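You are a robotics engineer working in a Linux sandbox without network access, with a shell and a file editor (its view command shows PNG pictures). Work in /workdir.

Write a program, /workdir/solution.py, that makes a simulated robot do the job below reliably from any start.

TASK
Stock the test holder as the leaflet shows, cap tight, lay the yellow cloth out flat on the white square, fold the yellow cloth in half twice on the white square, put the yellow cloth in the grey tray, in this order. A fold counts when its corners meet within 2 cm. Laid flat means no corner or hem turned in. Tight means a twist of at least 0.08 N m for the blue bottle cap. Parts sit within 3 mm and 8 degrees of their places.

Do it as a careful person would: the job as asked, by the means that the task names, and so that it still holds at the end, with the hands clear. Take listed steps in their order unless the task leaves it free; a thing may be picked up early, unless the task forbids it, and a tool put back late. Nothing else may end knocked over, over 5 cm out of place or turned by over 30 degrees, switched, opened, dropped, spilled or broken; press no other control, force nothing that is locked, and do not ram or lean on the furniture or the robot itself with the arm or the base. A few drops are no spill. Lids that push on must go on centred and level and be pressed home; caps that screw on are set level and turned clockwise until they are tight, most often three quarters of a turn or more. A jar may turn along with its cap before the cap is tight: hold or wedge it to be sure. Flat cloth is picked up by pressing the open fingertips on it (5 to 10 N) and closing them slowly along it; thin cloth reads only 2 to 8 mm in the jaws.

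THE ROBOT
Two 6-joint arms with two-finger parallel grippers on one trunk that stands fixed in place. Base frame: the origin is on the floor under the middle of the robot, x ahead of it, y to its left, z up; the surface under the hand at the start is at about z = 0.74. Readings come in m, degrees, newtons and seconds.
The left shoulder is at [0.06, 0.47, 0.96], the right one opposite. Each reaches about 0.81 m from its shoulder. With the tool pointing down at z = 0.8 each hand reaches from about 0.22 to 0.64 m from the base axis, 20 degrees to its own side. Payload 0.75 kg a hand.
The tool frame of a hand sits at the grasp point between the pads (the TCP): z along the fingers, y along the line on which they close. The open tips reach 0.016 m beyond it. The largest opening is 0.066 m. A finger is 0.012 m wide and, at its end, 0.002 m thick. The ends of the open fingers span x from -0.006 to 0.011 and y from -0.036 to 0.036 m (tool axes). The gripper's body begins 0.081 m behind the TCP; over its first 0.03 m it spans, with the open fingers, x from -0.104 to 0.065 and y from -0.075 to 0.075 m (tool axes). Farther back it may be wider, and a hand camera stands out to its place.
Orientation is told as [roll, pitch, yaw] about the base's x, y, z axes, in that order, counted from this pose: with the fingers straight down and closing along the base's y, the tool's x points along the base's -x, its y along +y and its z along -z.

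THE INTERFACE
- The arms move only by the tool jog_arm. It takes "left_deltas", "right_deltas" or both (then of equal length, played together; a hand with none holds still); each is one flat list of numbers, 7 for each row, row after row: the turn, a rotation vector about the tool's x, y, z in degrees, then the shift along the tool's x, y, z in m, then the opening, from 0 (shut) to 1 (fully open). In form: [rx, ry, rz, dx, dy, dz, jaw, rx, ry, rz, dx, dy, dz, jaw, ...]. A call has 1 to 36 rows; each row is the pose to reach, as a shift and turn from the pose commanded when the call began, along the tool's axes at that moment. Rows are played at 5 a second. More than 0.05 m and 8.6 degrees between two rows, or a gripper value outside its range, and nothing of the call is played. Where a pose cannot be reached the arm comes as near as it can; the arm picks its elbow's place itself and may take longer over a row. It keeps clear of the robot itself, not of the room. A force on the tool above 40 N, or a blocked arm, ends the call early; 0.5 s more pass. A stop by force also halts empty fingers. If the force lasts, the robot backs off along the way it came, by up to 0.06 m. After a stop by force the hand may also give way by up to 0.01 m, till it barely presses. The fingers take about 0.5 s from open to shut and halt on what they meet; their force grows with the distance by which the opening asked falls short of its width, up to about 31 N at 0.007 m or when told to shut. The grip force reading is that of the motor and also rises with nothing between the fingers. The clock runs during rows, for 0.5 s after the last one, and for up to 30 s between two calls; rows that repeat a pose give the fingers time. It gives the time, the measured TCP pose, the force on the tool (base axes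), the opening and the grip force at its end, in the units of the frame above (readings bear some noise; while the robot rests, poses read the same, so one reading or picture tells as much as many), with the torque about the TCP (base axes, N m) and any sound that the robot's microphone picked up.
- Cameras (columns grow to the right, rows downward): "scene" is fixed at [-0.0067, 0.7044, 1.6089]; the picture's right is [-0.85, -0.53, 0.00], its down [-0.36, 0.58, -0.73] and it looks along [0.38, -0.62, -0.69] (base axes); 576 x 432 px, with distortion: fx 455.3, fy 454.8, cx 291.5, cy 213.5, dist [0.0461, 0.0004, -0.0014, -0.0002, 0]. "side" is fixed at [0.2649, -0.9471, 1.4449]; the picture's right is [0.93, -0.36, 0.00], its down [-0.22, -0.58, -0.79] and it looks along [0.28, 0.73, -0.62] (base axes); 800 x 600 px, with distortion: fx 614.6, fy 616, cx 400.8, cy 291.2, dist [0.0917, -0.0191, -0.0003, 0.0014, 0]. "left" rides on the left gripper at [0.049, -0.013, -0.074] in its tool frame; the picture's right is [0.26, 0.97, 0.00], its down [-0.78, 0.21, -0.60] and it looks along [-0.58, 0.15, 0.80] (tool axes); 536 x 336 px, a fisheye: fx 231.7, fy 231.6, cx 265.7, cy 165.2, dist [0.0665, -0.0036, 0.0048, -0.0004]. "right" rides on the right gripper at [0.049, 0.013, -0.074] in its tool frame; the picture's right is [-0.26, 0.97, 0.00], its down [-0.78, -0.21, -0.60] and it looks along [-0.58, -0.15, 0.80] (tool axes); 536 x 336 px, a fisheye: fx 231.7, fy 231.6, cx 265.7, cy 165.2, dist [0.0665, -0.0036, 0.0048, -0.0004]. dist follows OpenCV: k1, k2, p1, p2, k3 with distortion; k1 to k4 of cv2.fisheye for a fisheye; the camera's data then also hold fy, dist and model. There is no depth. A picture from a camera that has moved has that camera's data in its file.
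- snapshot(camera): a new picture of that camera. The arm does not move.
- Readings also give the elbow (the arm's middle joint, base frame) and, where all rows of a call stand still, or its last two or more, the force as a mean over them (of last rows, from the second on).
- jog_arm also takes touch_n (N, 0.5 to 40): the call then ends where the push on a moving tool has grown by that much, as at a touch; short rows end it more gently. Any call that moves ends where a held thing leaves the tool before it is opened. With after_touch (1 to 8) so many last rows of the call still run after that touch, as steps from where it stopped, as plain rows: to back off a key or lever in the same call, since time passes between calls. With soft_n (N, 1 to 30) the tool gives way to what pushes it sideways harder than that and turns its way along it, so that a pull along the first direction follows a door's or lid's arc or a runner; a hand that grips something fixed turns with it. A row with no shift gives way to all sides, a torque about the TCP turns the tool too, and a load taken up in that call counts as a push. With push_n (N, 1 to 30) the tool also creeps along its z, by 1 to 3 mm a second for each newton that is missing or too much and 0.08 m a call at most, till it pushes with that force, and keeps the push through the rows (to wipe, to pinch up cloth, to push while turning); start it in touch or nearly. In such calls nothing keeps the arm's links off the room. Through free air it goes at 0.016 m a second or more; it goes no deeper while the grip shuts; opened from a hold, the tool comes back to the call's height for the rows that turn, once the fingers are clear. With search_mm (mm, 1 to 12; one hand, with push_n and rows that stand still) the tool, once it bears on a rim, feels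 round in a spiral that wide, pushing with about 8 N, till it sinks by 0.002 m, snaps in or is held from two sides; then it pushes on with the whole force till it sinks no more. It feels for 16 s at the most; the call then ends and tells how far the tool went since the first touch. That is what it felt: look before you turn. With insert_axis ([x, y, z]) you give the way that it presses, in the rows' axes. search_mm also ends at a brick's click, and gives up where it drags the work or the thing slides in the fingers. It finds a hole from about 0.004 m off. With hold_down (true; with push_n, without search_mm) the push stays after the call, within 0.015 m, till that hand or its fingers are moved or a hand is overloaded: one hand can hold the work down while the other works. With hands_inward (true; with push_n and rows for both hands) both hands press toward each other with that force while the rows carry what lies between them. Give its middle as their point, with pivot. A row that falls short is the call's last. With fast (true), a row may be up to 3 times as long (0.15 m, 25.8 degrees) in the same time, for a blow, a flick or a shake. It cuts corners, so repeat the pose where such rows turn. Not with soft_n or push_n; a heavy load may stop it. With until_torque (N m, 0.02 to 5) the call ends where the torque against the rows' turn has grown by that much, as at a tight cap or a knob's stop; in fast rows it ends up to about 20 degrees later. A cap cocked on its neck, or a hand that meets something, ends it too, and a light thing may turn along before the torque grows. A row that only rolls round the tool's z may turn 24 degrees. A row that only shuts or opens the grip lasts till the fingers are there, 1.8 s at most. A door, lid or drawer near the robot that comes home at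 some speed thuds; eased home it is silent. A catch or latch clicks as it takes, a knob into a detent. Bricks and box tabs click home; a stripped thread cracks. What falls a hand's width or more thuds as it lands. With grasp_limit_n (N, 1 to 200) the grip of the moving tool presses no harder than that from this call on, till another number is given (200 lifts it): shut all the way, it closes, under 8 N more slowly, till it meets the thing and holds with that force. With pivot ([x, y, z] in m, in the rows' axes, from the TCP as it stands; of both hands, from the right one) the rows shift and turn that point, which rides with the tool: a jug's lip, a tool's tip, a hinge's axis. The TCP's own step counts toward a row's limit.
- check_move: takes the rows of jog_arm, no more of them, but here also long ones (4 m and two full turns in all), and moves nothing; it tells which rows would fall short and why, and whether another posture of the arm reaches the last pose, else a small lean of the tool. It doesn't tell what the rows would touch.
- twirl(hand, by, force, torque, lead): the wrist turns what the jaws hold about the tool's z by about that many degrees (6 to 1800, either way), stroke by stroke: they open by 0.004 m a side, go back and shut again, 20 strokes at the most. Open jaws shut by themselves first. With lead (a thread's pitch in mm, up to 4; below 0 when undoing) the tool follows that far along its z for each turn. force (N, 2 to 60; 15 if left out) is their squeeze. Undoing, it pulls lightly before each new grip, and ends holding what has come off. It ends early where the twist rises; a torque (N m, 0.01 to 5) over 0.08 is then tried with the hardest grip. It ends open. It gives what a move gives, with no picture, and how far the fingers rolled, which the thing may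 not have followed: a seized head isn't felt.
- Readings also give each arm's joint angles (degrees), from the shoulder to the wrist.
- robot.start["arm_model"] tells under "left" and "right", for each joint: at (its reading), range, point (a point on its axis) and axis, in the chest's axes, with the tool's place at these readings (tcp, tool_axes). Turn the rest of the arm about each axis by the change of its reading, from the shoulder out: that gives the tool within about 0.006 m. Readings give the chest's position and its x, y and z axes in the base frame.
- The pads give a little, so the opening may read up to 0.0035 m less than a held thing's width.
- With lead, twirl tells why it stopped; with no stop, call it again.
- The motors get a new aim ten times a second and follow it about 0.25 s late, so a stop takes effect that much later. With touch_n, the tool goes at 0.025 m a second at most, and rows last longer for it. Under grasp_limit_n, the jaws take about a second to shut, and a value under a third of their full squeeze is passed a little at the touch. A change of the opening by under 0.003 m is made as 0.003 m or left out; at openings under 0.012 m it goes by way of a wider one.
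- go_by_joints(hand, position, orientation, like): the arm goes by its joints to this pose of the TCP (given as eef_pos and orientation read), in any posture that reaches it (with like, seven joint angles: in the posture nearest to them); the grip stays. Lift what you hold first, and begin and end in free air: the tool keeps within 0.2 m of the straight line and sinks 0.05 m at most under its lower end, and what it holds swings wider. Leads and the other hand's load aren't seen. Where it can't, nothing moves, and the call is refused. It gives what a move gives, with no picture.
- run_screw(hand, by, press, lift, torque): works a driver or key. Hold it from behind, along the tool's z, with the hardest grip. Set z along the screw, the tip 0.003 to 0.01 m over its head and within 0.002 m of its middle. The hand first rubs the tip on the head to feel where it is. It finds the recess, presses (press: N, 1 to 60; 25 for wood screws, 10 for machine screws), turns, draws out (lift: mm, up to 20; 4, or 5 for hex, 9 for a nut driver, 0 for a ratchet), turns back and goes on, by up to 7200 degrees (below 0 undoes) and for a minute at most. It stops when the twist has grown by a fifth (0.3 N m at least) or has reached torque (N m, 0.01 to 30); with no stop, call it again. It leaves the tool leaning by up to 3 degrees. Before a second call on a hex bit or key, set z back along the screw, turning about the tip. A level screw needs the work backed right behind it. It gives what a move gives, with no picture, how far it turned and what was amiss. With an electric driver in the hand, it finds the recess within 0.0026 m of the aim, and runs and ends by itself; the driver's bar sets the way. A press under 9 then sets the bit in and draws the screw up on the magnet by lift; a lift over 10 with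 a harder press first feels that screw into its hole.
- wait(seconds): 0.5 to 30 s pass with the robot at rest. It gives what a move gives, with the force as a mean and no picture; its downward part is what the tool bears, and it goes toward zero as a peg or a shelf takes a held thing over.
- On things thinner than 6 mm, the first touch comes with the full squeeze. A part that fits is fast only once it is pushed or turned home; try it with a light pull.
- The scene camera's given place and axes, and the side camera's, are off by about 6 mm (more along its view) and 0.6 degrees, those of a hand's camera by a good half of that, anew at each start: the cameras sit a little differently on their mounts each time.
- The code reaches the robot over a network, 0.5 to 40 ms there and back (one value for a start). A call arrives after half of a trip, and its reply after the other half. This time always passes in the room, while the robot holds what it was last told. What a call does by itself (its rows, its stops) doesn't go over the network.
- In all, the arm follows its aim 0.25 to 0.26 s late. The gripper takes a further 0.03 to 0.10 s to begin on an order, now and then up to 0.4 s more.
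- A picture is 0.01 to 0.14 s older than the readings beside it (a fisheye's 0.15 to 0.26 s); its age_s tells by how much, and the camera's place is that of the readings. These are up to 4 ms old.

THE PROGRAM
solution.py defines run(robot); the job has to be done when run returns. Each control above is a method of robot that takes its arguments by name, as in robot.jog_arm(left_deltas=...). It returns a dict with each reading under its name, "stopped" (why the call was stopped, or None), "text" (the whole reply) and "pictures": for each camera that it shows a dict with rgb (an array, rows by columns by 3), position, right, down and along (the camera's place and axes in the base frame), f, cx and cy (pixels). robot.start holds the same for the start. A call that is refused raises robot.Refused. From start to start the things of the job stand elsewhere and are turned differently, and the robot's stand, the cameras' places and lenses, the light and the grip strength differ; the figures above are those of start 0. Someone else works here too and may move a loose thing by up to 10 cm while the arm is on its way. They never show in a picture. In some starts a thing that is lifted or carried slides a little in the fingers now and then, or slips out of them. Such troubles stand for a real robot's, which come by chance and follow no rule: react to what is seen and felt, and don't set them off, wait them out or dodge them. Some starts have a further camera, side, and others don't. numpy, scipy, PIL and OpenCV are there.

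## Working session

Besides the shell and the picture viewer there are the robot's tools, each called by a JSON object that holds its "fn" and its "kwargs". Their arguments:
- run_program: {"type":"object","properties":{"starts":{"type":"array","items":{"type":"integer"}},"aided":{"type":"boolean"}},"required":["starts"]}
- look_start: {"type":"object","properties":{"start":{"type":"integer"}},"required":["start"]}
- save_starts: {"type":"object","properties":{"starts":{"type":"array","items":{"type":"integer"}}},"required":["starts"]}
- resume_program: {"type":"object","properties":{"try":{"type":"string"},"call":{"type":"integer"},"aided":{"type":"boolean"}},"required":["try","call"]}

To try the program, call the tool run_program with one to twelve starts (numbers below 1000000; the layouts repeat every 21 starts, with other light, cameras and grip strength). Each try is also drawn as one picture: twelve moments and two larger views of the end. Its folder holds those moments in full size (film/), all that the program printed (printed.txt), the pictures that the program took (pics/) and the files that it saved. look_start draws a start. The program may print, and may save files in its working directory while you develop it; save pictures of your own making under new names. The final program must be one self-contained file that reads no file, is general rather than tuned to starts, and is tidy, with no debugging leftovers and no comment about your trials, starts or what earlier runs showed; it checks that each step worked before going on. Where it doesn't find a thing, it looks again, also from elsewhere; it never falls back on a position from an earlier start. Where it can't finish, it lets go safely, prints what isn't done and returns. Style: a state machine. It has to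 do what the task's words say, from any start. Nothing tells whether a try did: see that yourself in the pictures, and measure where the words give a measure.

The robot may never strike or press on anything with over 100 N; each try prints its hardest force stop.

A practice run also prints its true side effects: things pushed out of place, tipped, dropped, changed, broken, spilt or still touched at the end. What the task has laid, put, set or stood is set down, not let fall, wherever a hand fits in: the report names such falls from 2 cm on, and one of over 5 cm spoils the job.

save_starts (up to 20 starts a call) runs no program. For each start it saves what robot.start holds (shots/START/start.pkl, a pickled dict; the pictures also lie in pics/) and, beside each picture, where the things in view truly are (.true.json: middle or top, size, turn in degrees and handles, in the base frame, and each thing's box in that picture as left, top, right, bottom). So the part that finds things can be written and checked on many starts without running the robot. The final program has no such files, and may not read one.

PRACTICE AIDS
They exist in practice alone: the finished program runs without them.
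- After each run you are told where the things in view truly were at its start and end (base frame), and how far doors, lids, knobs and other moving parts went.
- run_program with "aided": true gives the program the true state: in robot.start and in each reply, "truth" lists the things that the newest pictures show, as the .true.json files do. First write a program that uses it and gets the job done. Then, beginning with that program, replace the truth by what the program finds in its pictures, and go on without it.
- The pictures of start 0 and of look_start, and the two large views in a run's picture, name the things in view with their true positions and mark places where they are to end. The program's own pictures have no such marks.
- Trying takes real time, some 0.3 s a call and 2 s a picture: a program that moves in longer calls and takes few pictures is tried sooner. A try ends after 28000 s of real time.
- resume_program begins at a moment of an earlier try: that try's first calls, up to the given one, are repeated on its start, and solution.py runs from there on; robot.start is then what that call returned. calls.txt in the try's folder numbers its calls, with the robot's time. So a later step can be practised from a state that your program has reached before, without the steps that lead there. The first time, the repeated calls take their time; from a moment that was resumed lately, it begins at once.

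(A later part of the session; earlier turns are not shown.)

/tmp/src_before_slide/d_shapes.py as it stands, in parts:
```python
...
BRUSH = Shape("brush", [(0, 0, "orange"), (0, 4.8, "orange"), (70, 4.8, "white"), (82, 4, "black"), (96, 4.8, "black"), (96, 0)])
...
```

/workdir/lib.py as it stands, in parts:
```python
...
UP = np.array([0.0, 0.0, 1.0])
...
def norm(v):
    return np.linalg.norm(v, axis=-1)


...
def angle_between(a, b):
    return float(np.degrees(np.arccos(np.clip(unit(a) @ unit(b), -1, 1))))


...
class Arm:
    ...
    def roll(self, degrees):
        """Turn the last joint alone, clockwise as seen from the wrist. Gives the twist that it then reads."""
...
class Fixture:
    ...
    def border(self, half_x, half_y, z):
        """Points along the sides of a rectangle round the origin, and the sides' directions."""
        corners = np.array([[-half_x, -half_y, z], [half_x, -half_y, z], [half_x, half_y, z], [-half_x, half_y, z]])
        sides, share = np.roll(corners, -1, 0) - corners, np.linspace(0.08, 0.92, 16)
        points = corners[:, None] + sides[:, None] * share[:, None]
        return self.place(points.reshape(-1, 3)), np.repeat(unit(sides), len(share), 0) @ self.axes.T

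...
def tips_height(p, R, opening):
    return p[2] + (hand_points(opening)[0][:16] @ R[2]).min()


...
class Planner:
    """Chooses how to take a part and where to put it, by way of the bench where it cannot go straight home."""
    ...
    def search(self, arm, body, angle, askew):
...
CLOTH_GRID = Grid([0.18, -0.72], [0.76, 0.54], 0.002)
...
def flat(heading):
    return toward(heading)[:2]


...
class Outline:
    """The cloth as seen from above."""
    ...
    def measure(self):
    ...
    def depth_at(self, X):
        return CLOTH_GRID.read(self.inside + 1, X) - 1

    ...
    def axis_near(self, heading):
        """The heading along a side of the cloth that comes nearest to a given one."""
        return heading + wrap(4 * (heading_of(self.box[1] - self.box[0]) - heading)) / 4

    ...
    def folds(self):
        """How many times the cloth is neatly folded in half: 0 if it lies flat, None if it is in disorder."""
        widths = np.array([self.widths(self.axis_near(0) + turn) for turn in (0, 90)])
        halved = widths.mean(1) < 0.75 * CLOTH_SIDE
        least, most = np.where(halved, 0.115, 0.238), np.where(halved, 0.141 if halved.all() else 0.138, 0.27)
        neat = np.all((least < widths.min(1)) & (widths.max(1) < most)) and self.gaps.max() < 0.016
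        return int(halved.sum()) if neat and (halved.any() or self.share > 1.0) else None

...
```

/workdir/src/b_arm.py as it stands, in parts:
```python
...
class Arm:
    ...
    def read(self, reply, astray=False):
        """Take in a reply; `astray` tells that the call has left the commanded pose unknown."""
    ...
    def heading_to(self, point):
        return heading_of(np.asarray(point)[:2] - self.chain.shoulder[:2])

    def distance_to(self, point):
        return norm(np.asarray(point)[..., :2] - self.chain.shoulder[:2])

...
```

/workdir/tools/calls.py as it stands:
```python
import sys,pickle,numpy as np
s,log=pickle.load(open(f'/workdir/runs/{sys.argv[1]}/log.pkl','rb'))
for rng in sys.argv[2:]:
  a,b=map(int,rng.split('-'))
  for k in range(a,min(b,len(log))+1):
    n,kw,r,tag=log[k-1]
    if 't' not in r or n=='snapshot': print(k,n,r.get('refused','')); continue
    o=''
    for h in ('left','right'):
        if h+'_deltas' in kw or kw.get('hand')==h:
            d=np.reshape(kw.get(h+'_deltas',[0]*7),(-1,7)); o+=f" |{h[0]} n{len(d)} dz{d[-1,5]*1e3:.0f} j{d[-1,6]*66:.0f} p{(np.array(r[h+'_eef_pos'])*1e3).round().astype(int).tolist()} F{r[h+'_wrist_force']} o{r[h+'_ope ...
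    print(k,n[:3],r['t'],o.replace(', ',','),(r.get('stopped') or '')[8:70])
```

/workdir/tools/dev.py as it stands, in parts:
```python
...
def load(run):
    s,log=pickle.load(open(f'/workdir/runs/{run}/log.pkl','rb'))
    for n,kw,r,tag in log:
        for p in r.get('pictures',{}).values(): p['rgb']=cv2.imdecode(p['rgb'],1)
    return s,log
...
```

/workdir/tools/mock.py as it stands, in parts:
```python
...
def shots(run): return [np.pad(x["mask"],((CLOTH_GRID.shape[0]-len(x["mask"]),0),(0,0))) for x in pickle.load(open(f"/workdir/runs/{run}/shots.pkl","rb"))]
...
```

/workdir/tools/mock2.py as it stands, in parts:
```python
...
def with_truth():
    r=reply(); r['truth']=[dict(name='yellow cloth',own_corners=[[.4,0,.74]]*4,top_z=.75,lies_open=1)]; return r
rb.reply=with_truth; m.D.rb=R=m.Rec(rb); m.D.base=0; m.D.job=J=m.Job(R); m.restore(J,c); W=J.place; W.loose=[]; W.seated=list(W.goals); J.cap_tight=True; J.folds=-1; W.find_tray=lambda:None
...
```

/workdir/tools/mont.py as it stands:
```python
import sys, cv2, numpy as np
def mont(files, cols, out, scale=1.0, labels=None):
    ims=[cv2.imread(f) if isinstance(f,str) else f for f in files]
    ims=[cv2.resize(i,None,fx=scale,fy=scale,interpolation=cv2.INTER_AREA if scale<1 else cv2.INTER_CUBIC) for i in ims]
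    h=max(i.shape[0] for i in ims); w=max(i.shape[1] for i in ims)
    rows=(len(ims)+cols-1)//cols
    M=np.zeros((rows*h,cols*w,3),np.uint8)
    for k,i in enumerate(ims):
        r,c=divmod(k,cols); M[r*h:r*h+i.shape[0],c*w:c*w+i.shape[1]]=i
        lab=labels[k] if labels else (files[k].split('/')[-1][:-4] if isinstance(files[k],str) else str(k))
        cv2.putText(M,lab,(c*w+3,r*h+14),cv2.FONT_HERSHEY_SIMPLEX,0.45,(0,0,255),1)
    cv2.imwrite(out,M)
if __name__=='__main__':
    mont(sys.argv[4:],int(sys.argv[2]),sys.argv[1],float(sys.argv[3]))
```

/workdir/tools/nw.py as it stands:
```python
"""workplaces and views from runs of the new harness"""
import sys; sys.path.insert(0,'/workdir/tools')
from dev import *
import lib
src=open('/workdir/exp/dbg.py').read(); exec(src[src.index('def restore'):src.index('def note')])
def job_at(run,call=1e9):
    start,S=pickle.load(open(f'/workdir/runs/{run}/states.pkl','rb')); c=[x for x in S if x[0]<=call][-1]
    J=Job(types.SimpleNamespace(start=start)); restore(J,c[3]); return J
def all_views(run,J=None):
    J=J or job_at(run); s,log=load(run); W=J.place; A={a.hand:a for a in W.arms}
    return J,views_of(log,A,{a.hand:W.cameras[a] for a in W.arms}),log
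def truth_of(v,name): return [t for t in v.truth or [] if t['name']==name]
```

```bash
cd /workdir; python3 - <<'E'
import glob,pickle,numpy as np
for f in sorted(glob.glob('/workdir/shots/*/start.pkl'),key=lambda f:int(f.split('/')[-2])):
    if int(f.split('/')[-2])<40: continue
    q=pickle.load(open(f,'rb')); print(f.split('/')[-2],[int(np.median(q['pictures'][c]['rgb'])) for c in ('left','right','scene')],end='; ')
E
cat src/g_parts.py
```

```text
40 [78, 90, 80]; 43 [77, 49, 68]; 44 [109, 109, 96]; 45 [79, 75, 76]; 46 [88, 101, 83]; 48 [72, 90, 76]; 49 [77, 90, 92]; 50 [113, 86, 79]; 51 [85, 253, 108]; 52 [70, 79, 92]; 53 [90, 78, 77]; 54 [77, 90, 88]; 55 [77, 94, 86]; 56 [80, 83, 75]; 57 [87, 52, 72]; 58 [72, 99, 71]; 60 [89, 83, 85]; 61 [78, 71, 75]; 63 [108, 83, 94]; 64 [66, 77, 74]; 

# ---------------------------------------------------------------- handling the parts

PAD = np.array([0.003, 0.0, 0.011])
GRIP_HEIGHT = {BOTTLE: 0.038, CAP: 0.008, LOUPE: 0.028, BRUSH: 0.056, CELL: 0.036}


def hold(shape, angle):
    """A part between the pads, in tool axes, with its top turned by an angle from the wrist toward the tool's x."""
    axis = about("y", -angle) @ -UP
    pad = PAD * [shape is not CAP, 1, 1]
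    return Body(shape, pad - axis * GRIP_HEIGHT[shape], axis)


def tips_height(p, R, opening):
    return p[2] + (hand_points(opening)[0][:16] @ R[2]).min()


def pose_holding(held, body, spin):
    """The tool's pose that puts a held part where a body is, spun about the body's axis by so many degrees."""
    R = frame_around(body.axis) @ about("z", spin) @ frame_around(held.axis).T
    return body.foot - R @ held.foot, R


def pose_near(held, body, R):
    """The tool's pose that puts a held part where a body is, with the least turn from given axes."""
    R = rotation(np.cross(R @ held.axis, body.axis)) @ R
    return body.foot - R @ held.foot, R


def slid_poses(view, body, pad, closing):
    """The few ways in which a part may have slid and swung between the pads that best suit a picture."""
    image = cv2.GaussianBlur(np.log(view.rgb * view.gains + 25).astype(np.float32), None, 1.0)
    du, dv = (cv2.Sobel(image, cv2.CV_32F, *order) / 8 for order in ((1, 0), (0, 1)))
    slopes = np.dstack([(du * du).sum(-1), (du * dv).sum(-1), (dv * dv).sum(-1)])
    level = unit(np.cross(closing, UP))
    slides = 0.001 * np.array([level * aside + np.cross(level, closing) * up for aside in range(-10, 11) for up in np.arange(-15, 16, 1.5)])
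    found, chosen = [], []
    for turn in range(-24, 25, 6):
        swung = body.swung(pad, rotation(closing * np.radians(turn)))
        points, tangents = swung.edges(view.t)
        shown = unhidden(view.t, points, [swung])
        points, tangents = points[shown], tangents[shown]
        u, v = unit(view.pixels(points + 1e-4 * tangents) - view.pixels(points)).T
        uv = view.pixels(points + slides[:, None])
        seen = view.sees(points + slides[:, None], uv)
        across = np.sqrt(np.maximum(np.sum(sample(slopes, uv) * np.stack([v * v, -2 * u * v, u * u], 1), -1), 0))
        edges = np.sum(np.tanh(across / 0.08) * seen, 1) / (seen.sum(1) + 15)
        best = np.argsort(-edges)[:25]
        poses = [swung.moved(slide, np.eye(3)) for slide in slides[best]]
        found += zip(edges[best] + 0.3 * colour_fit([view], poses) - abs(turn) / 200, poses)
    for _, pose in sorted(found, key=lambda pair: -pair[0]):
        if len(chosen) < 6 and all(np.abs(pose.skin - other.skin).max() > 0.004 for other in chosen):
            chosen.append(pose)
    return chosen


def find_hold(view, held):
    """How a part lies in the hand according to a picture; the more it differs from what was thought, the clearer it must be."""
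    p, R = view.tool
    pad, thought, height = p + R @ PAD, held.moved(p, R), GRIP_HEIGHT[held.shape]
    freedoms = shifts(R[:, 0] * 0.002, R[:, 1] * 0.0005, R[:, 2] * 0.002) + turns(R[:, 1] * 1.5, R[:, 0] * 0.7)
    best = 0.3, thought
    for guess in [thought] + slid_poses(view, thought, pad, R[:, 1]):
        seen, met = fit_body([view], guess, pad, freedoms, reaches=(0.004, 0.002, 0.001, 0.0006)[guess is not thought:])
        slide = seen.at(height) - thought.at(height)
        doubt = 20 * norm(slide[:2]) + 8 * abs(slide[2]) + angle_between(seen.axis, thought.axis) / 60 + 0.12 * (guess is not thought)
        best = max(best, (met + 0.3 * colour_fit([view], [seen])[0] - doubt, seen), key=lambda pair: pair[0])
    note("hold", round(best[0], 2), (best[1].at(height) - thought.at(height)) * 1e3, round(angle_between(best[1].axis, thought.axis), 1))
    return best[1].seen_from(p, R)


class Transfer:
    """One carry of a part: the arm, where the part is to go, the tool's poses at both ends, and the room between the fingers."""

    def __init__(self, arm, part, target, pick, place, slack):
        self.arm, self.part, self.target, self.pick, self.place, self.slack = arm, part, target, pick, place, slack


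class Planner:
    """Chooses how to take a part and where to put it, by way of the bench where it cannot go straight home."""

    ANGLES = (0, 15, -15, 30, -30, 45, -45, 55, -55, 70, -70, 90, -90, 110, -110, 125, -125, 135, -135, 150, -150)

    def __init__(self, place, part, goal, roomy=True):
        """Unless `roomy`, the fingers open less, may touch the cloth, and may brush past things."""
        self.place, self.part, self.goal, self.roomy, self.known = place, part, goal, roomy, {}
        self.slack, self.least_room = (0.012, 0.0015) if roomy else (0.006, -0.0005)

    def best_pose(self, arm, body, angle):
        """The cost and the tool's pose of the best way to have a part there in a certain hold.
        The closing fingers swing a lying brush into line, so it may be taken askew."""
        if (arm, body, angle) not in self.known:
            best = np.inf, None
            for askew in (0, 20, -20, 35, -35) if body is self.part and body.shape is BRUSH else (0,):
                if best[0] > abs(askew) / 12:
                    best = min(best, self.search(arm, body, angle, askew), key=lambda option: option[0])
            self.known[arm, body, angle] = best
        return self.known[arm, body, angle]

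    def search(self, arm, body, angle, askew):
        held, options = hold(body.shape, angle), []
        opening = 2 * body.shape.radius + (0.008 if body is self.goal else self.slack + 0.0003 * abs(askew))
        swung = body.swung(body.at(GRIP_HEIGHT[body.shape]), about("z", askew))
        most_tilt = 0.52 if body is self.part and abs(body.axis[2]) < 0.5 else 0.2
        for spin in range(0, 360, 5 if most_tilt > 0.2 else 10):
            p, R = pose_holding(held, swung, spin)
            if R[2, 2] > -0.55 or abs(R[2, 1]) > most_tilt:
                continue
            p = p + UP * max(self.place.bench + 0.001 - tips_height(p, R, opening), 0.0)
            joints = [arm.joints_for(p + UP * rise, R) for rise in (0.0, 0.05)]
            if all(q is not None for q in joints):
                cost = max(map(arm.strain, joints)) + 3 * abs(R[2, 1]) + 5 * ramp(abs(R[2, 1]), 0.18, 0.5) + abs(askew) / 12
                options.append((cost, (p, R)))
        if not options or askew and self.place.room_at(swung.skin, self.part, cloth=False).min() < 0.002:
            return np.inf, None
        poses = [(p + UP * rise, R) for _, (p, R) in options for rise in (0.0, 0.015, 0.035)]
        room = self.place.clearance(poses, opening, without=self.part, cloth=self.roomy).reshape(-1, 3).min(1)
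        costs = np.where(room > self.least_room, [cost for cost, _ in options] + 2 * ramp(room, 0.009, 0.0015), np.inf)
        return costs.min(), options[np.argmin(costs)][1]

    def transfer(self, source, target):
        """The cost and the best way of one carry."""
        best = np.inf, None
        for arm in self.place.arms:
            if max(arm.distance_to(source.middle), arm.distance_to(target.middle)) > 0.76:
                continue
            for angle in self.ANGLES[:1] if target is self.goal and target.shape is CAP else self.ANGLES:
                leans = [abs(abs(angle) - angle_between(body.axis, UP)) for body in (source, target)]
                cost = sum((lean / 45) ** 2 for lean in leans) + 0.3 * (angle < 0)
                if max(leans) < 56 and cost < best[0]:
                    ends = []
                    for body in (target, source):
                        more, pose = self.best_pose(arm, body, angle) if cost < best[0] else (np.inf, None)
                        cost, ends = cost + more, [pose] + ends
                    if cost < best[0]:
                        best = cost, Transfer(arm, source, target, *ends, self.slack)
        return best

    def free_spots(self):
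        """Bare places on the bench, those that suit the arm at the holder first."""
        place, grid = self.place, Grid([0.32, -0.5], [0.62, 0.3], 0.03)
        spots = grid.xy.reshape(-1, 2)
        around = np.vstack([circle(12) * radius for radius in (0.0, 0.018, 0.036, 0.05)])
        free = place.room_at(at_height(spots[:, None] + around[:, :2], place.bench + 0.004), self.part).min(1) > 0.004
        free &= BENCH_GRID.read(place.bare, spots[:, None] + around[:24, :2]).min(1) > 0.5
        free &= np.abs(place.tray.own(at_height(spots, 0.0))[:, :2]).max(1) > Tray.HALF
        main = min(place.arms, key=lambda arm: arm.distance_to(self.goal.foot))
        reached = np.any([(arm.distance_to(spots) < 0.72) & (arm.distance_to(self.part.middle) < 0.76) for arm in place.arms], 0)
        spots = spots[free & reached]
        cost = np.abs(main.distance_to(spots) - 0.48) + 0.15 * norm(spots - self.part.middle[:2]) + 0.04 * (spots[:, 0] < 0.34)
        return spots[np.argsort(cost)], main

    def next_transfer(self):
        direct = self.transfer(self.part, self.goal)
        if direct[0] < 4.5:
            return direct[1]
        spots, main = self.free_spots()
        shape, options, tried = self.part.shape, [(direct[0] - 2, direct[1])], []
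        for spot in spots:
            if any(norm(spot - other) < 0.04 for other in tried):
                continue
            tried.append(spot)
            lying = [toward(main.heading_to(spot) + turn) for turn in (180, 140, 220, 90, 270)]
            for axes in ([] if shape is BRUSH else [[UP]]) + ([lying] if self.part.axis[2] < 0.5 else []):
                for axis in axes:
                    target = resting(shape, spot, self.place.bench, axis)
                    cost, first = self.transfer(self.part, target)
                    gain = main.distance_to(self.part.middle) - main.distance_to(spot) + 0.3 * (axis[2] - self.part.axis[2])
                    if first:
                        rest = self.transfer(target, self.goal)[0]
                        if shape is CAP and axis is not UP:
                            upright = resting(shape, spot, self.place.bench, UP)
                            rest = 2 + self.transfer(target, upright)[0] + self.transfer(upright, self.goal)[0]
                        options.append((0.5 * cost + (rest if rest < np.inf else 14 - gain if gain > 0.03 else np.inf), first))
            if sum(cost < 13 for cost, _ in options) >= 4 or len(tried) > 14:
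                break
        cost, best = min(options, key=lambda option: option[0])
        if cost == np.inf:
            raise Failed(f"no hand can get at the {shape.name}")
        return best
```

```bash
cd /workdir; sed -n 1,125p src/h_stock.py; sed -n '/251 296.4/,/^525/p' runs/046_start29/out.txt | grep "^     " | grep -v sits | cut -c1-200; python3 tools/calls.py 046_start29 251 260 2>&1 | cut -c1-220 | head -14; grep -h "brush" runs/04[56]*/out.txt | grep lean | cut -c1-100
```

```text
class Carry:
    """Carries out a transfer."""

    def __init__(self, place, transfer):
        self.place, self.transfer, self.arm, self.shape = place, transfer, transfer.arm, transfer.part.shape
        self.held = None

    def pick_up(self):
        """Look at the part from close by and take it."""
        place, arm, part, shape, (p, R) = self.place, self.arm, self.transfer.part, self.shape, self.transfer.pick
        opening = 2 * shape.radius + self.transfer.slack + 0.017 * abs(part.axis @ R[:, 1])
        top = max(part.at(0)[2], part.at(shape.length)[2]) + shape.radius * (abs(part.axis[2]) < 0.5)
        rise = min(max(top + 0.028 - p[2], 0.04), 0.05)
        place.park(place.other(arm))
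        place.travel(arm, (p + UP * rise, R), opening=max(opening, 0.04))
        view, others = place.look(arm), place.bodies(without=part)
        seen, met = settle([view], part, others)
        note("pick", round(met, 2), colour_fit([view], [seen], hiders=others), (seen.middle - part.middle) * 1e3)
        if met * colour_fit([view], [seen], hiders=others)[0] < 0.2:
            raise Moved(f"the {shape.name} is not where it was")
        p, R = pose_near(part.seen_from(p, R), seen, R)
        arm.move([(p + UP * rise * 0.6, R)], opening=opening)
        if not arm.move([(p, R)], step=0.012) or arm.pose[0][2] > p[2] + 0.008:
            raise Moved(f"something is in the way of the {shape.name}")
        q, on_bench = arm.joints_for(p, R, margin=-9.0), tips_height(p, R, opening) < place.bench + 0.0018
        if abs(arm.pose[0][2] - p[2]) > 0.0015 and not on_bench:
            play({arm: arm.commands_for([q])})
        if norm((arm.pose[0] - p)[:2]) > 0.0015 and not on_bench:
            arm.aim(np.zeros(3), p, within=0.001)
        if on_bench:
            arm.bear(q, -UP * 3)
        arm.grip(0.0, rows=3)
        place.loose.remove(part)
        note("gripped", (arm.pose[0] - p) * 1e3, arm.opening)
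        if not self.grips:
            raise Moved(f"the fingers did not find the {shape.name}")
        held = seen.seen_from(*arm.pose)
        height, axis = (PAD - held.foot) @ held.axis, unit(held.axis * [1, 0, 1])
        self.held = Body(shape, held.at(height) * [1, 0, 1] - axis * height, axis)

    @property
    def grips(self):
        width = 2 * self.shape.radius_at(GRIP_HEIGHT[self.shape] - 0.004)
        return width - 0.007 < self.arm.opening < 2 * self.shape.radius + 0.004

    @property
    def body(self):
        return self.held.moved(*self.arm.pose)

    def check_grip(self):
        if not self.grips:
            self.held = None
            raise Moved(f"the {self.shape.name} has slipped out of the fingers")

    def over(self, point, height):
        return pose_near(self.held, Body(self.shape, point + UP * height, self.transfer.target.axis), self.transfer.place[1])

    def bring_over(self, point):
        """Carry the part to a little above a point, and see how it lies in the hand by then."""
        try:
            self.place.travel(self.arm, self.over(point, 0.018), held=self.held, least_rise=0.02)
            view = self.place.look(self.arm)
        finally:
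            self.check_grip()
        self.held = find_hold(view, self.held)
        return view

    def lower_to(self, height, step):
        self.arm.shift(UP * (height - self.body.foot[2]), step=step)

    def enter(self, mouth, depth):
        """Lead the part's foot into a mouth. Tells whether it went in by a depth."""
        arm = self.arm
        arm.move([self.over(mouth, 0.006)], step=0.005)
        arm.aim(self.held.foot, mouth)
        self.lower_to(mouth[2] - depth - 0.003, 0.004)
        note("enter", (self.body.foot - mouth) * 1e3, arm.force)
        if self.body.foot[2] > mouth[2] - depth:
            arm.press(8, search_mm=4, insert_axis=(arm.pose[1].T @ -UP).tolist())
            note("searched", (self.body.foot - mouth) * 1e3, arm.force)
        self.check_grip()
        return self.body.foot[2] < mouth[2] - depth and norm((self.body.foot - mouth)[:2]) < 0.005

    def let_go(self):
        arm = self.arm
        if arm.astray:
            arm.swing(arm.q)
        arm.bear(arm.q, np.zeros(3))
        arm.grip(2 * self.shape.radius + 0.008, rows=2)
        self.held = None
        arm.shift(UP * 0.05, step=0.02)

    def set_down(self):
        """Put the part on the bench, for another grip."""
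        target = self.transfer.target
        self.bring_over(target.foot)
        self.arm.move([self.over(target.foot, 0.006), self.over(target.foot, -0.002)], step=0.005)
        self.let_go()
        self.place.loose.append(target)

    def put_back(self):
        """Put the part down where it came from."""
        transfer = self.transfer
        self.transfer = Transfer(self.arm, transfer.part, transfer.part, transfer.pick, transfer.pick, transfer.slack)
        self.set_down()

    def seat(self):
        """Put the part into its socket."""
        place, goal = self.place, self.transfer.target
        for _ in range(3):
            tube = place.holder.tube_at(goal.foot)
            view = self.bring_over(tube.at(tube.shape.length))
            holder, _ = place.holder.fit([view], shifts(*np.diag([0.002, 0.002, 0.0005])) + turns(UP * 0.3),
                                         others=[*place.seated, self.held.moved(*view.tool)], reaches=(0.003, 0.0015, 0.001))
            tube = holder.tube_at(goal.foot)
            if self.enter(tube.at(tube.shape.length), 0.003):
                self.lower_to(tube.at(Holder.PLATE)[2] - 0.002, 0.008)
                note("home", (self.body.foot - tube.at(Holder.PLATE)) * 1e3, self.arm.force)
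                if self.body.foot[2] < tube.at(Holder.PLATE)[2] + 0.008:
                    return self.let_go()
            self.lower_to(tube.at(tube.shape.length)[2] + 0.02, 0.01)
        raise Failed(f"the {self.shape.name} does not go into its socket")

      pick 0.9 [0.935] [-0.509 -0.142  0.054]
      gripped [-2.014 -0.356  0.091] 0.0117
      pick 0.78 [0.942] [ 1.475 -2.311  0.127]
      gripped [-0.241 -1.266  1.481] 0.0112
      pick 0.74 [0.907] [ 2.028 -2.488  0.087]
      gripped [-1.183 -2.757  4.95 ] 0.0
      pick 0.71 [0.893] [ 2.696 -3.441  0.086]
      gripped [-3.711  0.322 -5.319] 0.0
Traceback (most recent call last):
  File "/workdir/tools/calls.py", line 4, in <module>
    a,b=map(int,rng.split('-'))
    ^^^
ValueError: not enough values to unpack (expected 2, got 1)
164 210.1 brush right [535, -133, 750] [410, -140, 750] lean [0, 0] askew 0
179 232.4 brush right [410, -140, 750] direct lean [45, 45] askew 0
245 293.8 brush left [661, 133, 743] [350, 160, 743] lean [36, 35] askew 34
333 399.0 brush left [661, 133, 742] [350, 160, 743] lean [36, 35] askew 34
441 516.1 brush left [661, 134, 743] [350, 160, 743] lean [36, 35] askew 20
457 546.9 brush right [350, 160, 743] direct lean [35, 55] askew 0
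164 211.6 brush right [637, -98, 746] direct lean [45, 45] askew 0
165 230.0 brush left [646, 86, 744] [380, 10, 744] lean [46, 45] askew 0
179 254.5 brush right [380, 10, 744] direct lean [36, 55] askew 0
168 251.5 brush right [625, -129, 748] direct lean [35, 55] askew 0
166 216.5 brush left [662, 159, 745] [350, 130, 746] lean [36, 35] askew 0
180 247.3 brush right [350, 130, 746] direct lean [35, 55] askew 0
194 265.7 brush right [531, -179, 748] direct lean [35, 55] askew 0
163 204.9 brush right [664, -97, 743] direct lean [36, 55] askew 20
231 277.8 brush right [668, -98, 744] direct lean [46, 45] askew 20
147 183.0 brush right [656, -113, 745] direct lean [45, 45] askew 35
170 246.8 brush left [660, 134, 743] [350, -80, 743] lean [36, 35] askew 34
187 285.8 brush right [350, -80, 743] direct lean [35, 55] askew 0
162 202.2 brush right [663, -97, 745] direct lean [36, 55] askew 20
251 296.4 brush left [616, 55, 745] [500, -20, 746] lean [40, 36] askew 33
320 376.3 brush left [626, 53, 745] [500, -20, 746] lean [47, 45] askew 34
390 459.0 brush left [644, 49, 745] [500, -20, 746] lean [48, 45] askew 33
458 544.8 brush left [649, 48, 745] [500, -20, 746] lean [50, 45] askew 31
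150 176.2 brush right [669, -165, 743] direct lean [47, 45] askew 0
```

```bash
cd /workdir; cat > /tmp/t29.py <<'E'
import sys; sys.path.insert(0,'/workdir/tools')
from nw import *
J=job_at('046_start29',251); W=J.place; s,log=load('046_start29'); a=W.arms[0]
b=[x for x in W.loose if x.shape is BRUSH][0]; print('brush',b.foot,b.axis, BRUSH.length,BRUSH.radius)
for k in list(range(251,261))+list(range(322,330))+list(range(392,399)):
    n,kw,r,tag=log[k]
    if 't' in r:
        a.read(r); p,R=a.pose; t=[t for t in r.get('truth') or [] if t['name']=='orange brush']
        print(k+1,n[:5],(p*1e3).round(),'z',R[:,2].round(2),'y',R[:,1].round(2),round(a.opening*1e3,1),a.force.round(),round((tips_height(p,R,a.opening)-W.bench)*1e3,1),(r.get('stopped') or '')[:30],[(x['centre'],x.get('yaw')) for x in t])
P=Planner(W,b,W.goals[3])
for arm in W.arms:
    print(arm.hand,round(float(arm.distance_to(b.middle)),3),arm.heading_to(b.middle))
    for ang in (45,55,70,90,110,125,135,-45,-55,-70,-90,-110,-125,-135):
        o=[P.search(arm,b,ang,k) for k in (0,20,-20,35,-35)]
        print('  ',ang,[(round(c,1),round(angle_between(q[1][:,2],-UP)),round(q[1][2,1],2)) if c<99 else None for c,q in o])
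E
python3 /tmp/t29.py; grep -n "^BRUSH" -A3 src/d_shapes.py; grep -n "def hand_points" -B22 -A16 src/b_arm.py | cut -d- -f2- | head -60
```

```text
brush [0.64 0.1  0.74] [-0.51 -0.86  0.  ] 0.096 0.0048
252 jog_a [ 358.  521. 1002.] z [ 0.  0. -1.] y [-0.19  0.98 -0.  ] 66.0 [ 1. -1.  0.] 244.7  []
253 jog_a [607.  53. 801.] z [ 0.32 -0.55 -0.77] y [-0.94 -0.07 -0.34] 39.9 [-10.   7.   3.] 39.7  []
254 wait [607.  53. 801.] z [ 0.32 -0.55 -0.77] y [-0.94 -0.07 -0.34] 39.9 [-10.   6.   3.] 39.8  []
256 jog_a [608.  55. 786.] z [ 0.33 -0.54 -0.77] y [-0.94 -0.08 -0.34] 30.9 [ 0. -1.  3.] 26.5  []
257 jog_a [608.  57. 763.] z [ 0.33 -0.55 -0.77] y [-0.94 -0.08 -0.34] 31.3 [-6.  4.  4.] 3.0  []
258 jog_a [609.  57. 763.] z [ 0.33 -0.55 -0.77] y [-0.94 -0.09 -0.34] 30.6 [ 6. -3.  8.] 3.1  []
259 jog_a [606.  56. 761.] z [ 0.32 -0.54 -0.77] y [-0.94 -0.07 -0.34] 11.7 [-1.  1.  9.] 4.6  []
260 jog_a [605.  57. 791.] z [ 0.33 -0.54 -0.78] y [-0.94 -0.07 -0.34] 0.0 [ 1. -1. -0.] 36.2 stopped in row 3 (left hand):  []
261 go_by [605.  58. 791.] z [ 0.32 -0.54 -0.78] y [-0.94 -0.07 -0.34] 0.0 [ 0. -1. -1.] 35.8  []
323 wait [618.  48. 803.] z [ 0.38 -0.63 -0.68] y [0.93 0.27 0.26] 39.6 [-6.  4.  2.] 40.0  []
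325 jog_a [620.  48. 787.] z [ 0.38 -0.62 -0.69] y [0.92 0.28 0.26] 30.6 [-10.   6.   4.] 24.9  []
326 jog_a [621.  47. 765.] z [ 0.38 -0.62 -0.68] y [0.92 0.28 0.26] 30.8 [-10.   5.   6.] 2.7  []
327 jog_a [622.  47. 765.] z [ 0.39 -0.62 -0.68] y [0.92 0.29 0.26] 29.9 [-1.  0.  8.] 3.0  []
328 jog_a [621.  46. 765.] z [ 0.38 -0.62 -0.68] y [0.92 0.28 0.26] 11.2 [-2.  2.  9.] 5.3  []
329 jog_a [621.  45. 795.] z [ 0.38 -0.63 -0.68] y [0.93 0.27 0.26] 0.0 [ 2. -2. -1.] 36.8 stopped in row 3 (left hand):  []
330 go_by [621.  46. 795.] z [ 0.38 -0.62 -0.68] y [0.93 0.27 0.27] 0.0 [-1.  1. -1.] 36.4  []
393 wait [631.  42. 805.] z [ 0.5  -0.56 -0.66] y [0.87 0.37 0.34] 39.9 [-9.  5.  3.] 40.1  []
395 jog_a [635.  43. 788.] z [ 0.5  -0.55 -0.67] y [0.87 0.37 0.34] 30.9 [-10.   6.   4.] 24.9  []
396 jog_a [637.  43. 766.] z [ 0.5  -0.55 -0.67] y [0.87 0.37 0.34] 31.1 [-11.   6.   6.] 2.8  []
397 jog_a [637.  42. 766.] z [ 0.5  -0.55 -0.67] y [0.86 0.37 0.34] 30.4 [-6.  4.  8.] 3.0  []
398 jog_a [638.  40. 769.] z [ 0.5  -0.56 -0.66] y [0.86 0.37 0.34] 0.0 [-4.  2.  9.] 11.6 stopped in row 3 (left hand):  []
399 go_by [638.  40. 769.] z [ 0.5  -0.56 -0.66] y [0.86 0.37 0.34] 0.0 [-3.  1.  1.] 11.4  []
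left 0.694 -36.73362985690925
   45 [None, None, None, None, (np.float64(9.7), 52, np.float64(-0.5))]
   55 [None, None, None, None, (np.float64(8.2), 42, np.float64(-0.42))]
   70 [None, None, None, None, (np.float64(9.5), 36, np.float64(-0.5))]
   90 [None, None, None, None, None]
   110 [None, (np.float64(8.3), 36, np.float64(-0.5)), None, (np.float64(8.2), 32, np.float64(-0.42)), None]
   125 [None, (np.float64(8.3), 45, np.float64(-0.5)), None, (np.float64(6.6), 40, np.float64(-0.34)), None]
   135 [None, None, None, None, None]
   -45 [None, None, None, None, None]
   -55 [None, None, None, None, (np.float64(9.6), 45, np.float64(0.5))]
   -70 [None, None, None, None, (np.float64(9.5), 36, np.float64(0.5))]
   -90 [None, None, None, None, None]
   -110 [None, (np.float64(8.2), 36, np.float64(0.5)), None, (np.float64(8.2), 32, np.float64(0.42)), None]
   -125 [None, (np.float64(8.4), 45, np.float64(0.5)), None, (np.float64(6.6), 40, np.float64(0.34)), None]
   -135 [None, None, None, (np.float64(6.7), 48, np.float64(0.34)), None]
right 0.765 43.341584898280644
   45 [None, None, None, None, None]
   55 [None, None, None, None, None]
   70 [None, None, None, None, None]
   90 [None, None, None, None, None]
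   110 [None, None, None, None, None]
   125 [None, None, None, None, None]
   135 [None, None, None, None, None]
   -45 [None, None, None, None, None]
   -55 [None, None, None, None, None]
   -70 [None, None, None, None, None]
   -90 [None, None, None, None, None]
   -110 [None, None, None, None, None]
   -125 [None, None, None, None, None]
   -135 [None, None, None, None, None]
205:BRUSH = Shape("brush", [(0, 0, "orange"), (0, 4.8, "orange"), (70, 4.8, "white"), (82, 4, "black"), (96, 4.8, "black"), (96, 0)])
206-CELL = Shape("cell", [(0, 0, None), (0, 7, "green"), (35, 7, "yellow"), (49, 7, "yellow"), (49, 0)])

# ---------------------------------------------------------------- arms

# A finger at some places along the tool's z: its span in x, and its inner and outer face beyond the opening.
FINGER = 0.001 * np.array([[-80, -24, 24, 7.0, 26.0], [-52, -28, 29, 6.5, 26.0], [-36, -21, 20, 5.0, 23.5],
                           [10, -2.5, 9, 0.5, 4.0], [16, -0.5, 8, 0.0, 2.0]]).T


HAND_BALLS = 0.001 * np.array([[3, 0, 0, 25], [0, 0, -45, 45], [0, -50, -90, 36], [0, 50, -90, 36], [0, 0, -100, 45],
                               [48, 0, -85, 32], [-80, 0, -105, 38], [-80, 0, -135, 38]])


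def finger_distance(X, opening):
    """Roughly how far points, in tool axes, lie from the fingers."""
    x, y, z = X[..., 0], np.abs(X[..., 1]) - opening / 2, X[..., 2]
    low, high, inner, outer = (np.interp(z, FINGER[0], column) for column in FINGER[1:])
    return np.maximum.reduce([low - x, x - high, inner - y, y - outer, z - FINGER[0, -1]])


20:def hand_points(opening):
    """Points all over a hand, in tool axes, and the room that each should keep."""
    fingers = [[x, side * (y + opening / 2), z] for z in (0.016, 0.01, 0.002, -0.008, -0.02, -0.036, -0.052, -0.07)
               for low, high, *faces in [[np.interp(z, FINGER[0], column) for column in FINGER[1:]]]
               for x in np.linspace(low, high, 4) for y in faces for side in (-1, 1)]
    blocks = [((-25, 25), range(-75, 76, 25), (-78, -103)), ((40, 65), (-25, 0, 25), (-80, -100)),
              ((-108, -85, -60), (-28, 0, 28), (-98, -140)), ((-38, 0, 38), (-38, 0, 38), (-140, -200))]
    body = 0.001 * np.array([point for block in blocks for point in itertools.product(*block)])
    return np.vstack([fingers, body]), np.r_[np.zeros(len(fingers)), np.full(len(body), 0.008)]


class Chain:
    """The kinematics of one arm, as its motors tell them."""

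    USED = [0, 1, 3, 4, 5, 6]
    MASSES = np.array([0.79, 0.32, 0.41, 0.12, 0.6])
```

```bash
cd /workdir; cat > /tmp/flat.py <<'E'
import sys,glob; sys.path.insert(0,'/workdir/tools')
from dev import *
rows=[]
for f in sorted(glob.glob('/workdir/runs/04[3-9]*/shots.pkl')):
    for s in pickle.load(open(f,'rb')):
        if 'mask' not in s or not s['true'] or s['area']<0.93 or s['mask'].shape!=CLOTH_GRID.shape: continue
        O=Outline.__new__(Outline); O.mask=s['mask']; O.measure(); a=O.axis_near(0)
        C=np.array([O.border[np.argmax(O.border@flat(a+45+90*k))] for k in range(4)])
        sides=norm(C-np.roll(C,1,0)); quad=abs(np.cross(np.r_[C[2]-C[0],0],np.r_[C[3]-C[1],0])[2])/2
        dev=[]
        for k in range(4):
            P=np.linspace(C[k],C[k-1],30)[2:-2]; d=O.depth_at(P); dev.append((d.min(),d.max()))
        dev=np.array(dev)
        T=np.array(s['true']['own_corners']); d=sorted(norm((T[i]-T[j])[:2]) for i in range(4) for j in range(i))
        rows.append((round(d[0]*1e3),f.split('/')[-2][1:].replace('start',''),s['call'],s['true']['lies_open'],round((s['true']['top_z']-.74)*1e3),round((T[:,2].max()-.74)*1e3),'|',O.folds(),round(O.share,2),round(sides.min()*1e3),round(np.sqrt(quad)*1e3),round(dev[:,0].min()*1e3),round(dev[:,1].max()*1e3),round(O.gaps.max()*1e3)))
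for r in sorted(rows)[::-1]: print(*r,end=' ;; ' if rows.index(r)<0 else '\n')
E
python3 /tmp/flat.py | awk '{printf "%s%s", $0, (NR%2? "   ;; ":"\n")}'
```

```text
256 46_59 271 1.0 6 1 | 0 1.05 246 253 -3 8 10   ;; 254 46_38 223 1.0 6 3 | 0 1.03 248 250 -2 6 6
254 45_13 687 1.0 6 6 | 0 1.05 246 251 -1 6 9   ;; 253 46_59 253 1.0 7 1 | 0 1.06 246 253 -3 8 11
253 46_42 354 1.0 10 10 | 0 1.03 250 251 -9 8 6   ;; 253 46_38 205 1.0 7 3 | 0 1.03 248 251 -7 7 11
253 46_22 569 1.0 6 1 | 0 1.05 246 250 -3 11 12   ;; 252 46_62 442 1.0 8 8 | 0 1.05 250 251 1 7 8
252 46_42 336 1.0 10 10 | 0 1.01 244 252 -14 7 8   ;; 252 46_41 169 0.97 11 3 | 0 1.02 246 250 -5 6 8
252 46_22 521 1.0 12 3 | 0 1.04 248 250 -9 8 13   ;; 251 45_16 535 1.0 10 10 | 0 1.04 248 250 -4 7 8
250 46_39 479 0.99 9 1 | 0 1.03 244 248 -2 7 8   ;; 250 46_39 461 0.98 10 1 | 0 1.02 244 247 -3 8 11
250 45_11 452 0.99 15 3 | 0 1.03 246 251 -12 9 12   ;; 249 46_34 374 0.99 9 9 | 0 1.04 244 251 -3 8 11
249 45_20 674 1.0 13 7 | None 1.05 244 251 -2 10 18   ;; 249 45_20 435 1.0 12 9 | 0 1.04 246 249 -6 11 12
248 46_41 265 0.97 9 3 | 0 1.01 244 249 -3 7 13   ;; 248 46_41 241 0.97 9 3 | 0 1.01 244 249 -3 7 11
248 46_41 193 0.97 9 3 | 0 1.02 242 249 -3 6 12   ;; 248 46_34 392 1.0 13 13 | 0 1.03 244 249 -2 8 13
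248 46_23 467 0.99 13 9 | 0 1.03 242 246 -1 11 13   ;; 247 46_41 217 0.97 9 3 | 0 1.02 244 249 -3 8 12
247 46_39 443 1.0 10 1 | 0 1.03 240 248 -2 9 9   ;; 247 46_22 665 0.99 8 5 | None 1.02 242 247 -2 9 17
247 46_22 641 0.97 7 1 | 0 1.04 244 248 0 9 11   ;; 247 46_22 617 0.99 9 1 | 0 1.04 242 247 -1 11 11
247 45_16 414 0.98 12 12 | 0 1.02 240 245 -3 10 15   ;; 246 46_22 593 0.98 10 2 | None 1.02 242 247 -5 8 18
245 46_38 130 0.99 9 1 | None 1.04 240 249 -1 9 17   ;; 244 46_62 424 0.97 17 4 | None 1.01 242 247 -22 10 11
244 46_62 349 0.96 15 8 | None 0.99 242 246 -20 9 12   ;; 244 46_38 172 0.95 10 3 | None 1.01 236 246 -3 10 21
243 46_38 154 0.95 9 2 | None 1.0 238 246 -2 8 17   ;; 242 46_89 278 1.0 19 19 | None 1.06 244 249 -2 14 20
241 46_59 480 1.0 17 17 | 0 1.05 238 249 -1 9 12   ;; 241 46_42 160 0.95 11 5 | None 0.98 236 246 -12 15 16
241 46_34 344 0.98 14 14 | None 1.02 234 242 2 13 16   ;; 240 46_89 446 0.99 19 19 | None 1.05 233 247 -3 16 20
240 46_34 296 0.98 14 14 | 0 1.01 240 244 -4 14 16   ;; 240 45_1 988 0.95 18 6 | None 1.0 242 249 -20 11 16
239 46_62 391 0.96 11 8 | None 1.0 240 244 -3 8 17   ;; 239 46_62 373 0.96 13 10 | None 0.99 234 243 -4 10 24
239 46_39 425 0.98 15 1 | None 1.03 238 246 -3 12 16   ;; 238 46_34 320 0.97 13 13 | None 1.01 240 244 -4 13 17
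238 46_23 396 0.92 20 9 | None 0.95 232 241 -11 10 15   ;; 238 45_16 475 0.96 16 11 | None 1.0 228 245 -4 9 22
237 46_89 377 0.97 19 19 | None 1.01 231 243 -3 15 22   ;; 237 46_42 196 0.94 17 5 | None 0.97 236 242 -5 10 24
235 46_62 152 0.94 16 15 | None 0.97 228 238 1 12 30   ;; 235 46_42 318 0.95 11 11 | None 0.99 234 244 -3 10 23
235 46_42 178 0.93 11 5 | None 0.96 232 241 -5 12 25   ;; 234 46_62 188 0.93 16 14 | None 0.97 228 236 -1 14 30
233 45_11 390 0.93 28 10 | None 0.96 233 246 -34 12 18   ;; 232 46_59 431 0.97 17 17 | None 1.02 238 244 -4 11 17
232 45_20 704 0.94 16 7 | None 0.97 228 246 -31 8 21   ;; 232 45_1 875 0.89 21 8 | None 0.94 229 238 -12 9 26
232 45_0 692 0.9 23 2 | None 0.94 228 239 -17 12 14   ;; 231 46_42 300 0.97 17 6 | None 1.0 232 243 -2 11 29
231 46_22 545 0.94 18 2 | None 0.97 222 242 -13 12 29   ;; 230 46_89 326 0.91 18 18 | None 0.95 226 236 -15 11 27
229 46_89 464 0.94 18 18 | None 1.0 228 241 -2 12 27   ;; 229 46_59 204 0.96 12 1 | None 1.01 228 244 -4 16 24
229 46_23 378 0.91 19 1 | None 0.95 229 241 -12 8 23   ;; 228 46_59 186 0.97 18 2 | 0 1.01 232 246 -11 13 16
228 45_13 461 0.9 30 1 | None 0.94 225 242 -29 15 25   ;; 228 45_1 1050 0.96 16 16 | None 1.02 236 241 1 16 22
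228 45_1 961 0.88 21 21 | None 0.93 224 234 -17 23 23   ;; 228 45_0 387 0.95 15 1 | None 0.96 237 241 -8 10 19
226 46_89 395 0.92 18 18 | None 0.98 232 239 0 11 28   ;; 225 46_59 222 0.94 16 1 | None 0.97 232 242 -4 9 26
225 46_23 449 0.92 23 9 | None 0.96 225 239 -12 18 37   ;; 223 46_34 240 0.96 24 4 | None 0.99 215 239 -2 19 36
222 46_59 449 0.92 17 11 | None 0.94 230 237 -5 9 11   ;; 222 46_34 204 0.97 19 1 | None 1.0 220 242 -5 16 29
221 46_62 170 0.9 28 27 | None 0.93 214 232 2 14 47   ;; 221 45_16 445 0.9 26 11 | None 0.95 220 241 -32 11 20
220 45_1 902 0.9 23 5 | None 0.94 214 236 -15 15 47   ;; 219 46_89 482 0.93 28 14 | None 0.97 220 238 -7 18 44
219 45_1 934 0.9 20 4 | None 0.95 215 238 -18 10 41   ;; 218 46_89 413 0.91 28 14 | None 0.96 218 236 -7 18 43
217 45_13 592 0.9 26 3 | None 0.95 228 240 -16 11 25   ;; 214 45_0 445 0.9 17 3 | None 0.93 222 235 -11 12 35
211 46_59 413 0.87 27 12 | None 0.93 226 237 -12 10 15   ;; 210 46_34 272 0.9 16 6 | None 0.93 204 234 -4 16 49
208 46_62 270 0.9 23 18 | None 0.96 224 234 -6 16 19   ;; 205 46_62 252 0.91 20 17 | None 0.96 222 235 -4 13 30
205 45_13 494 0.9 22 3 | None 0.94 204 236 -3 11 42   ;; 201 46_42 282 0.91 15 4 | None 0.94 212 230 -2 27 51
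193 45_13 362 0.92 24 2 | None 0.94 198 234 1 10 39   ;; 192 45_13 558 0.91 22 2 | None 0.94 191 233 1 10 48
189 46_42 258 0.92 26 3 | None 0.94 192 234 -3 18 53   ;; 156 46_22 384 0.91 17 14 | None 0.93 183 228 -2 27 65
```

```bash
cd /workdir; python3 tools/cz.py 4 0.17 2 046_start89:278 046_start89:446 046_start62:188 046_start34:344; awk '/CLOTH/{printf "%s %s %s ", $1,$4,$5; getline t; match(t,/z \[.*/); printf "%s ", substr(t,RSTART,RLENGTH)} /^   (Slide|Lay|Tow|Lift)/{print $1}' runs/046_start89/out.txt | sed 's/, /,/g' | tr '\n' ';'
```

```text
70 None 0.32 z [1,8,1,1] Tow;96 None 0.43 z [1,1,1,9] Lay;132 None 0.59 z [1,1,1,15] Lay;166 None 0.78 z [7,1,1,1] Lay;199 None 0.71 z [17,16,1,1] Lay;242 None 0.86 z [1,19,1,1] Slide;260 None 0.93 z [1,19,1,1] Slide;278 None 1.06 z [1,19,1,1] Lay;308 None 0.91 z [9,19,1,1] Slide;326 None 0.95 z [1,18,1,1] Slide;344 None 0.9 z [1,19,1,1] Lay;377 None 1.01 z [1,19,1,1] Slide;395 None 0.98 z [1,18,1,7] Slide;413 None 0.96 z [1,14,1,6] Lay;446 None 1.05 z [1,19,1,2] Slide;464 None 1.0 z [1,18,1,3] Slide;482 None 0.97 z [1,14,1,3] 
```

View /workdir/view/b.png

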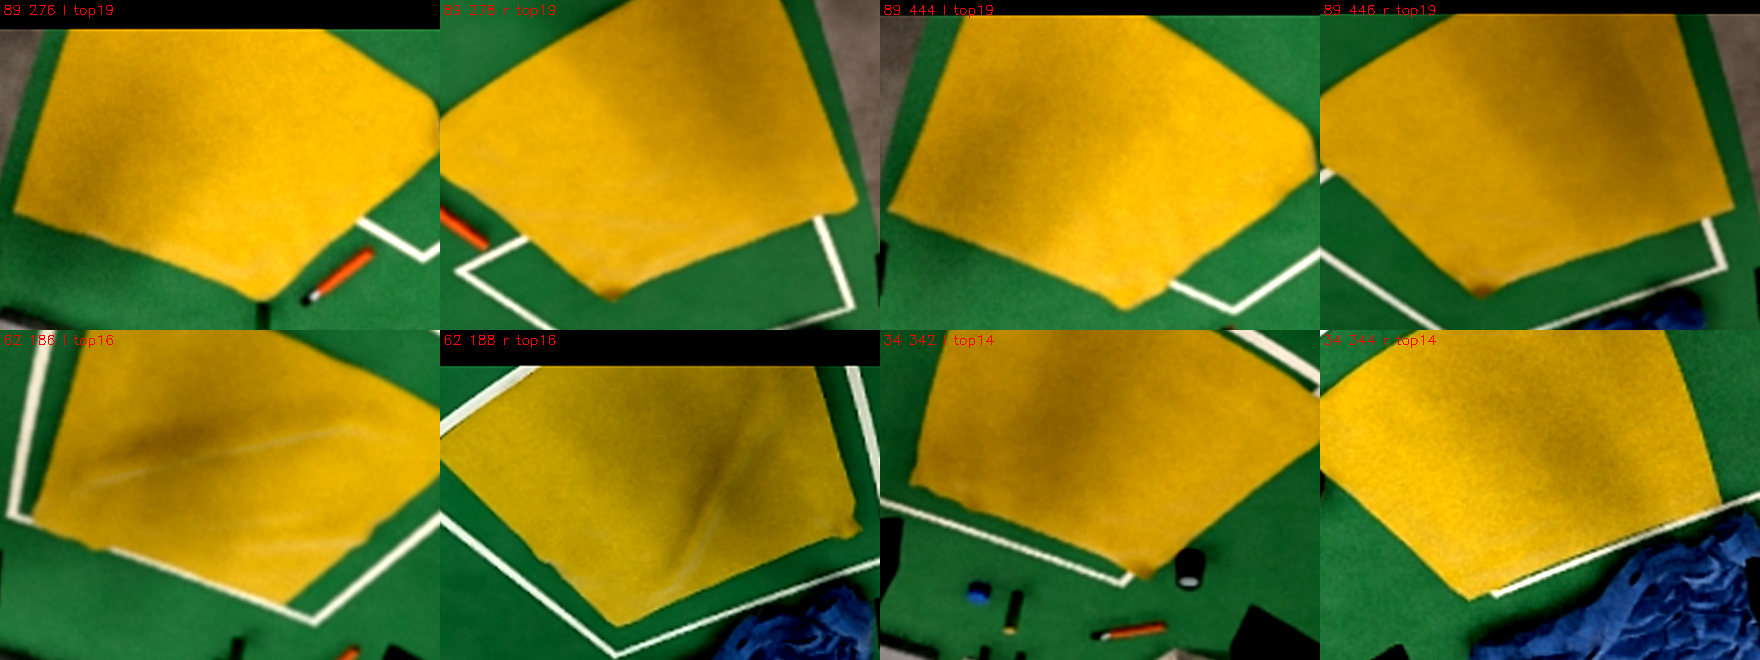

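```bash
cd /workdir; cp -r src /tmp/src_046; cat tools/ed.py; cat tools/mock2.py; sed -n 125,160p src/h_stock.py | head -5
```

```text
def sub(path,old,new,count=1):
    path='/workdir/src/'+path; s=open(path).read(); assert old in s,(path,old[:60]); open(path,'w').write(s.replace(old,new,count))
def cut(path,start,end,new):
    path='/workdir/src/'+path; s=open(path).read(); i=s.index(start); j=s.index(end,i) if end else len(s); open(path,'w').write(s[:i]+new+s[j:])
"""dry run of the cloth steps of solution.py on a kinematic mock: mock2.py run start"""
import sys,os,pickle,types,numpy as np
sys.path.insert(0,'/workdir/tools'); from mock import *
run,st=sys.argv[1],int(sys.argv[2]); start,S=pickle.load(open(f'/workdir/runs/{run}/states.pkl','rb')); c=S[-1][3]
os.makedirs('/tmp/mock',exist_ok=True); pickle.dump(dict(start=start,bench=c['bench'],x=c['x']),open('/workdir/cal/w999.pkl','wb'))
d=f'/tmp/mock/start{st}'; os.makedirs(d,exist_ok=True); os.chdir(d)
m=types.ModuleType('sol'); sys.modules['sol']=m; exec(compile(open('/workdir/solution.py').read(),'solution.py','exec'),m.__dict__)
rb=Mock(999,[None]); reply=rb.reply
def with_truth():
    r=reply(); r['truth']=[dict(name='yellow cloth',own_corners=[[.4,0,.74]]*4,top_z=.75,lies_open=1)]; return r
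rb.reply=with_truth; m.D.rb=R=m.Rec(rb); m.D.base=0; m.D.job=J=m.Job(R); m.restore(J,c); W=J.place; W.loose=[]; W.seated=list(W.goals); J.cap_tight=True; J.folds=-1; W.find_tray=lambda:None
aim,home=J.spreading.aim,J.spreading.home; J.spreading.tried=[]
def show(mask): rb.masks=[mask]; rb.k=0; J.cloth_at=CLOTH_GRID.xy[mask].mean(0); t=rb.t; s=J.inspect_cloth(); t1=rb.t; s(); print('  ->',s.__name__,round(t1-t),round(rb.t-t1))
show(rect(home,.19,.25)); show(rect(home-[.05,0],.226,.256)); show(rect(aim,.256,.256)); show(rect(aim-[.055,0],.128,.258)); show(rect(aim-[.055,.062],.132,.132)); show(rect(W.tray.origin[:2],.132,.132)); show(rect(W.tray.origin[:2],.132,.132)); J.cloth_at=W.tray.origin[:2]; J.uncover()
print('min gap',rb.mingap)

    def set_on_bottle(self):
        """Put the cap on the bottle's neck, and keep hold of it."""
        place = self.place
        for _ in range(3):
```

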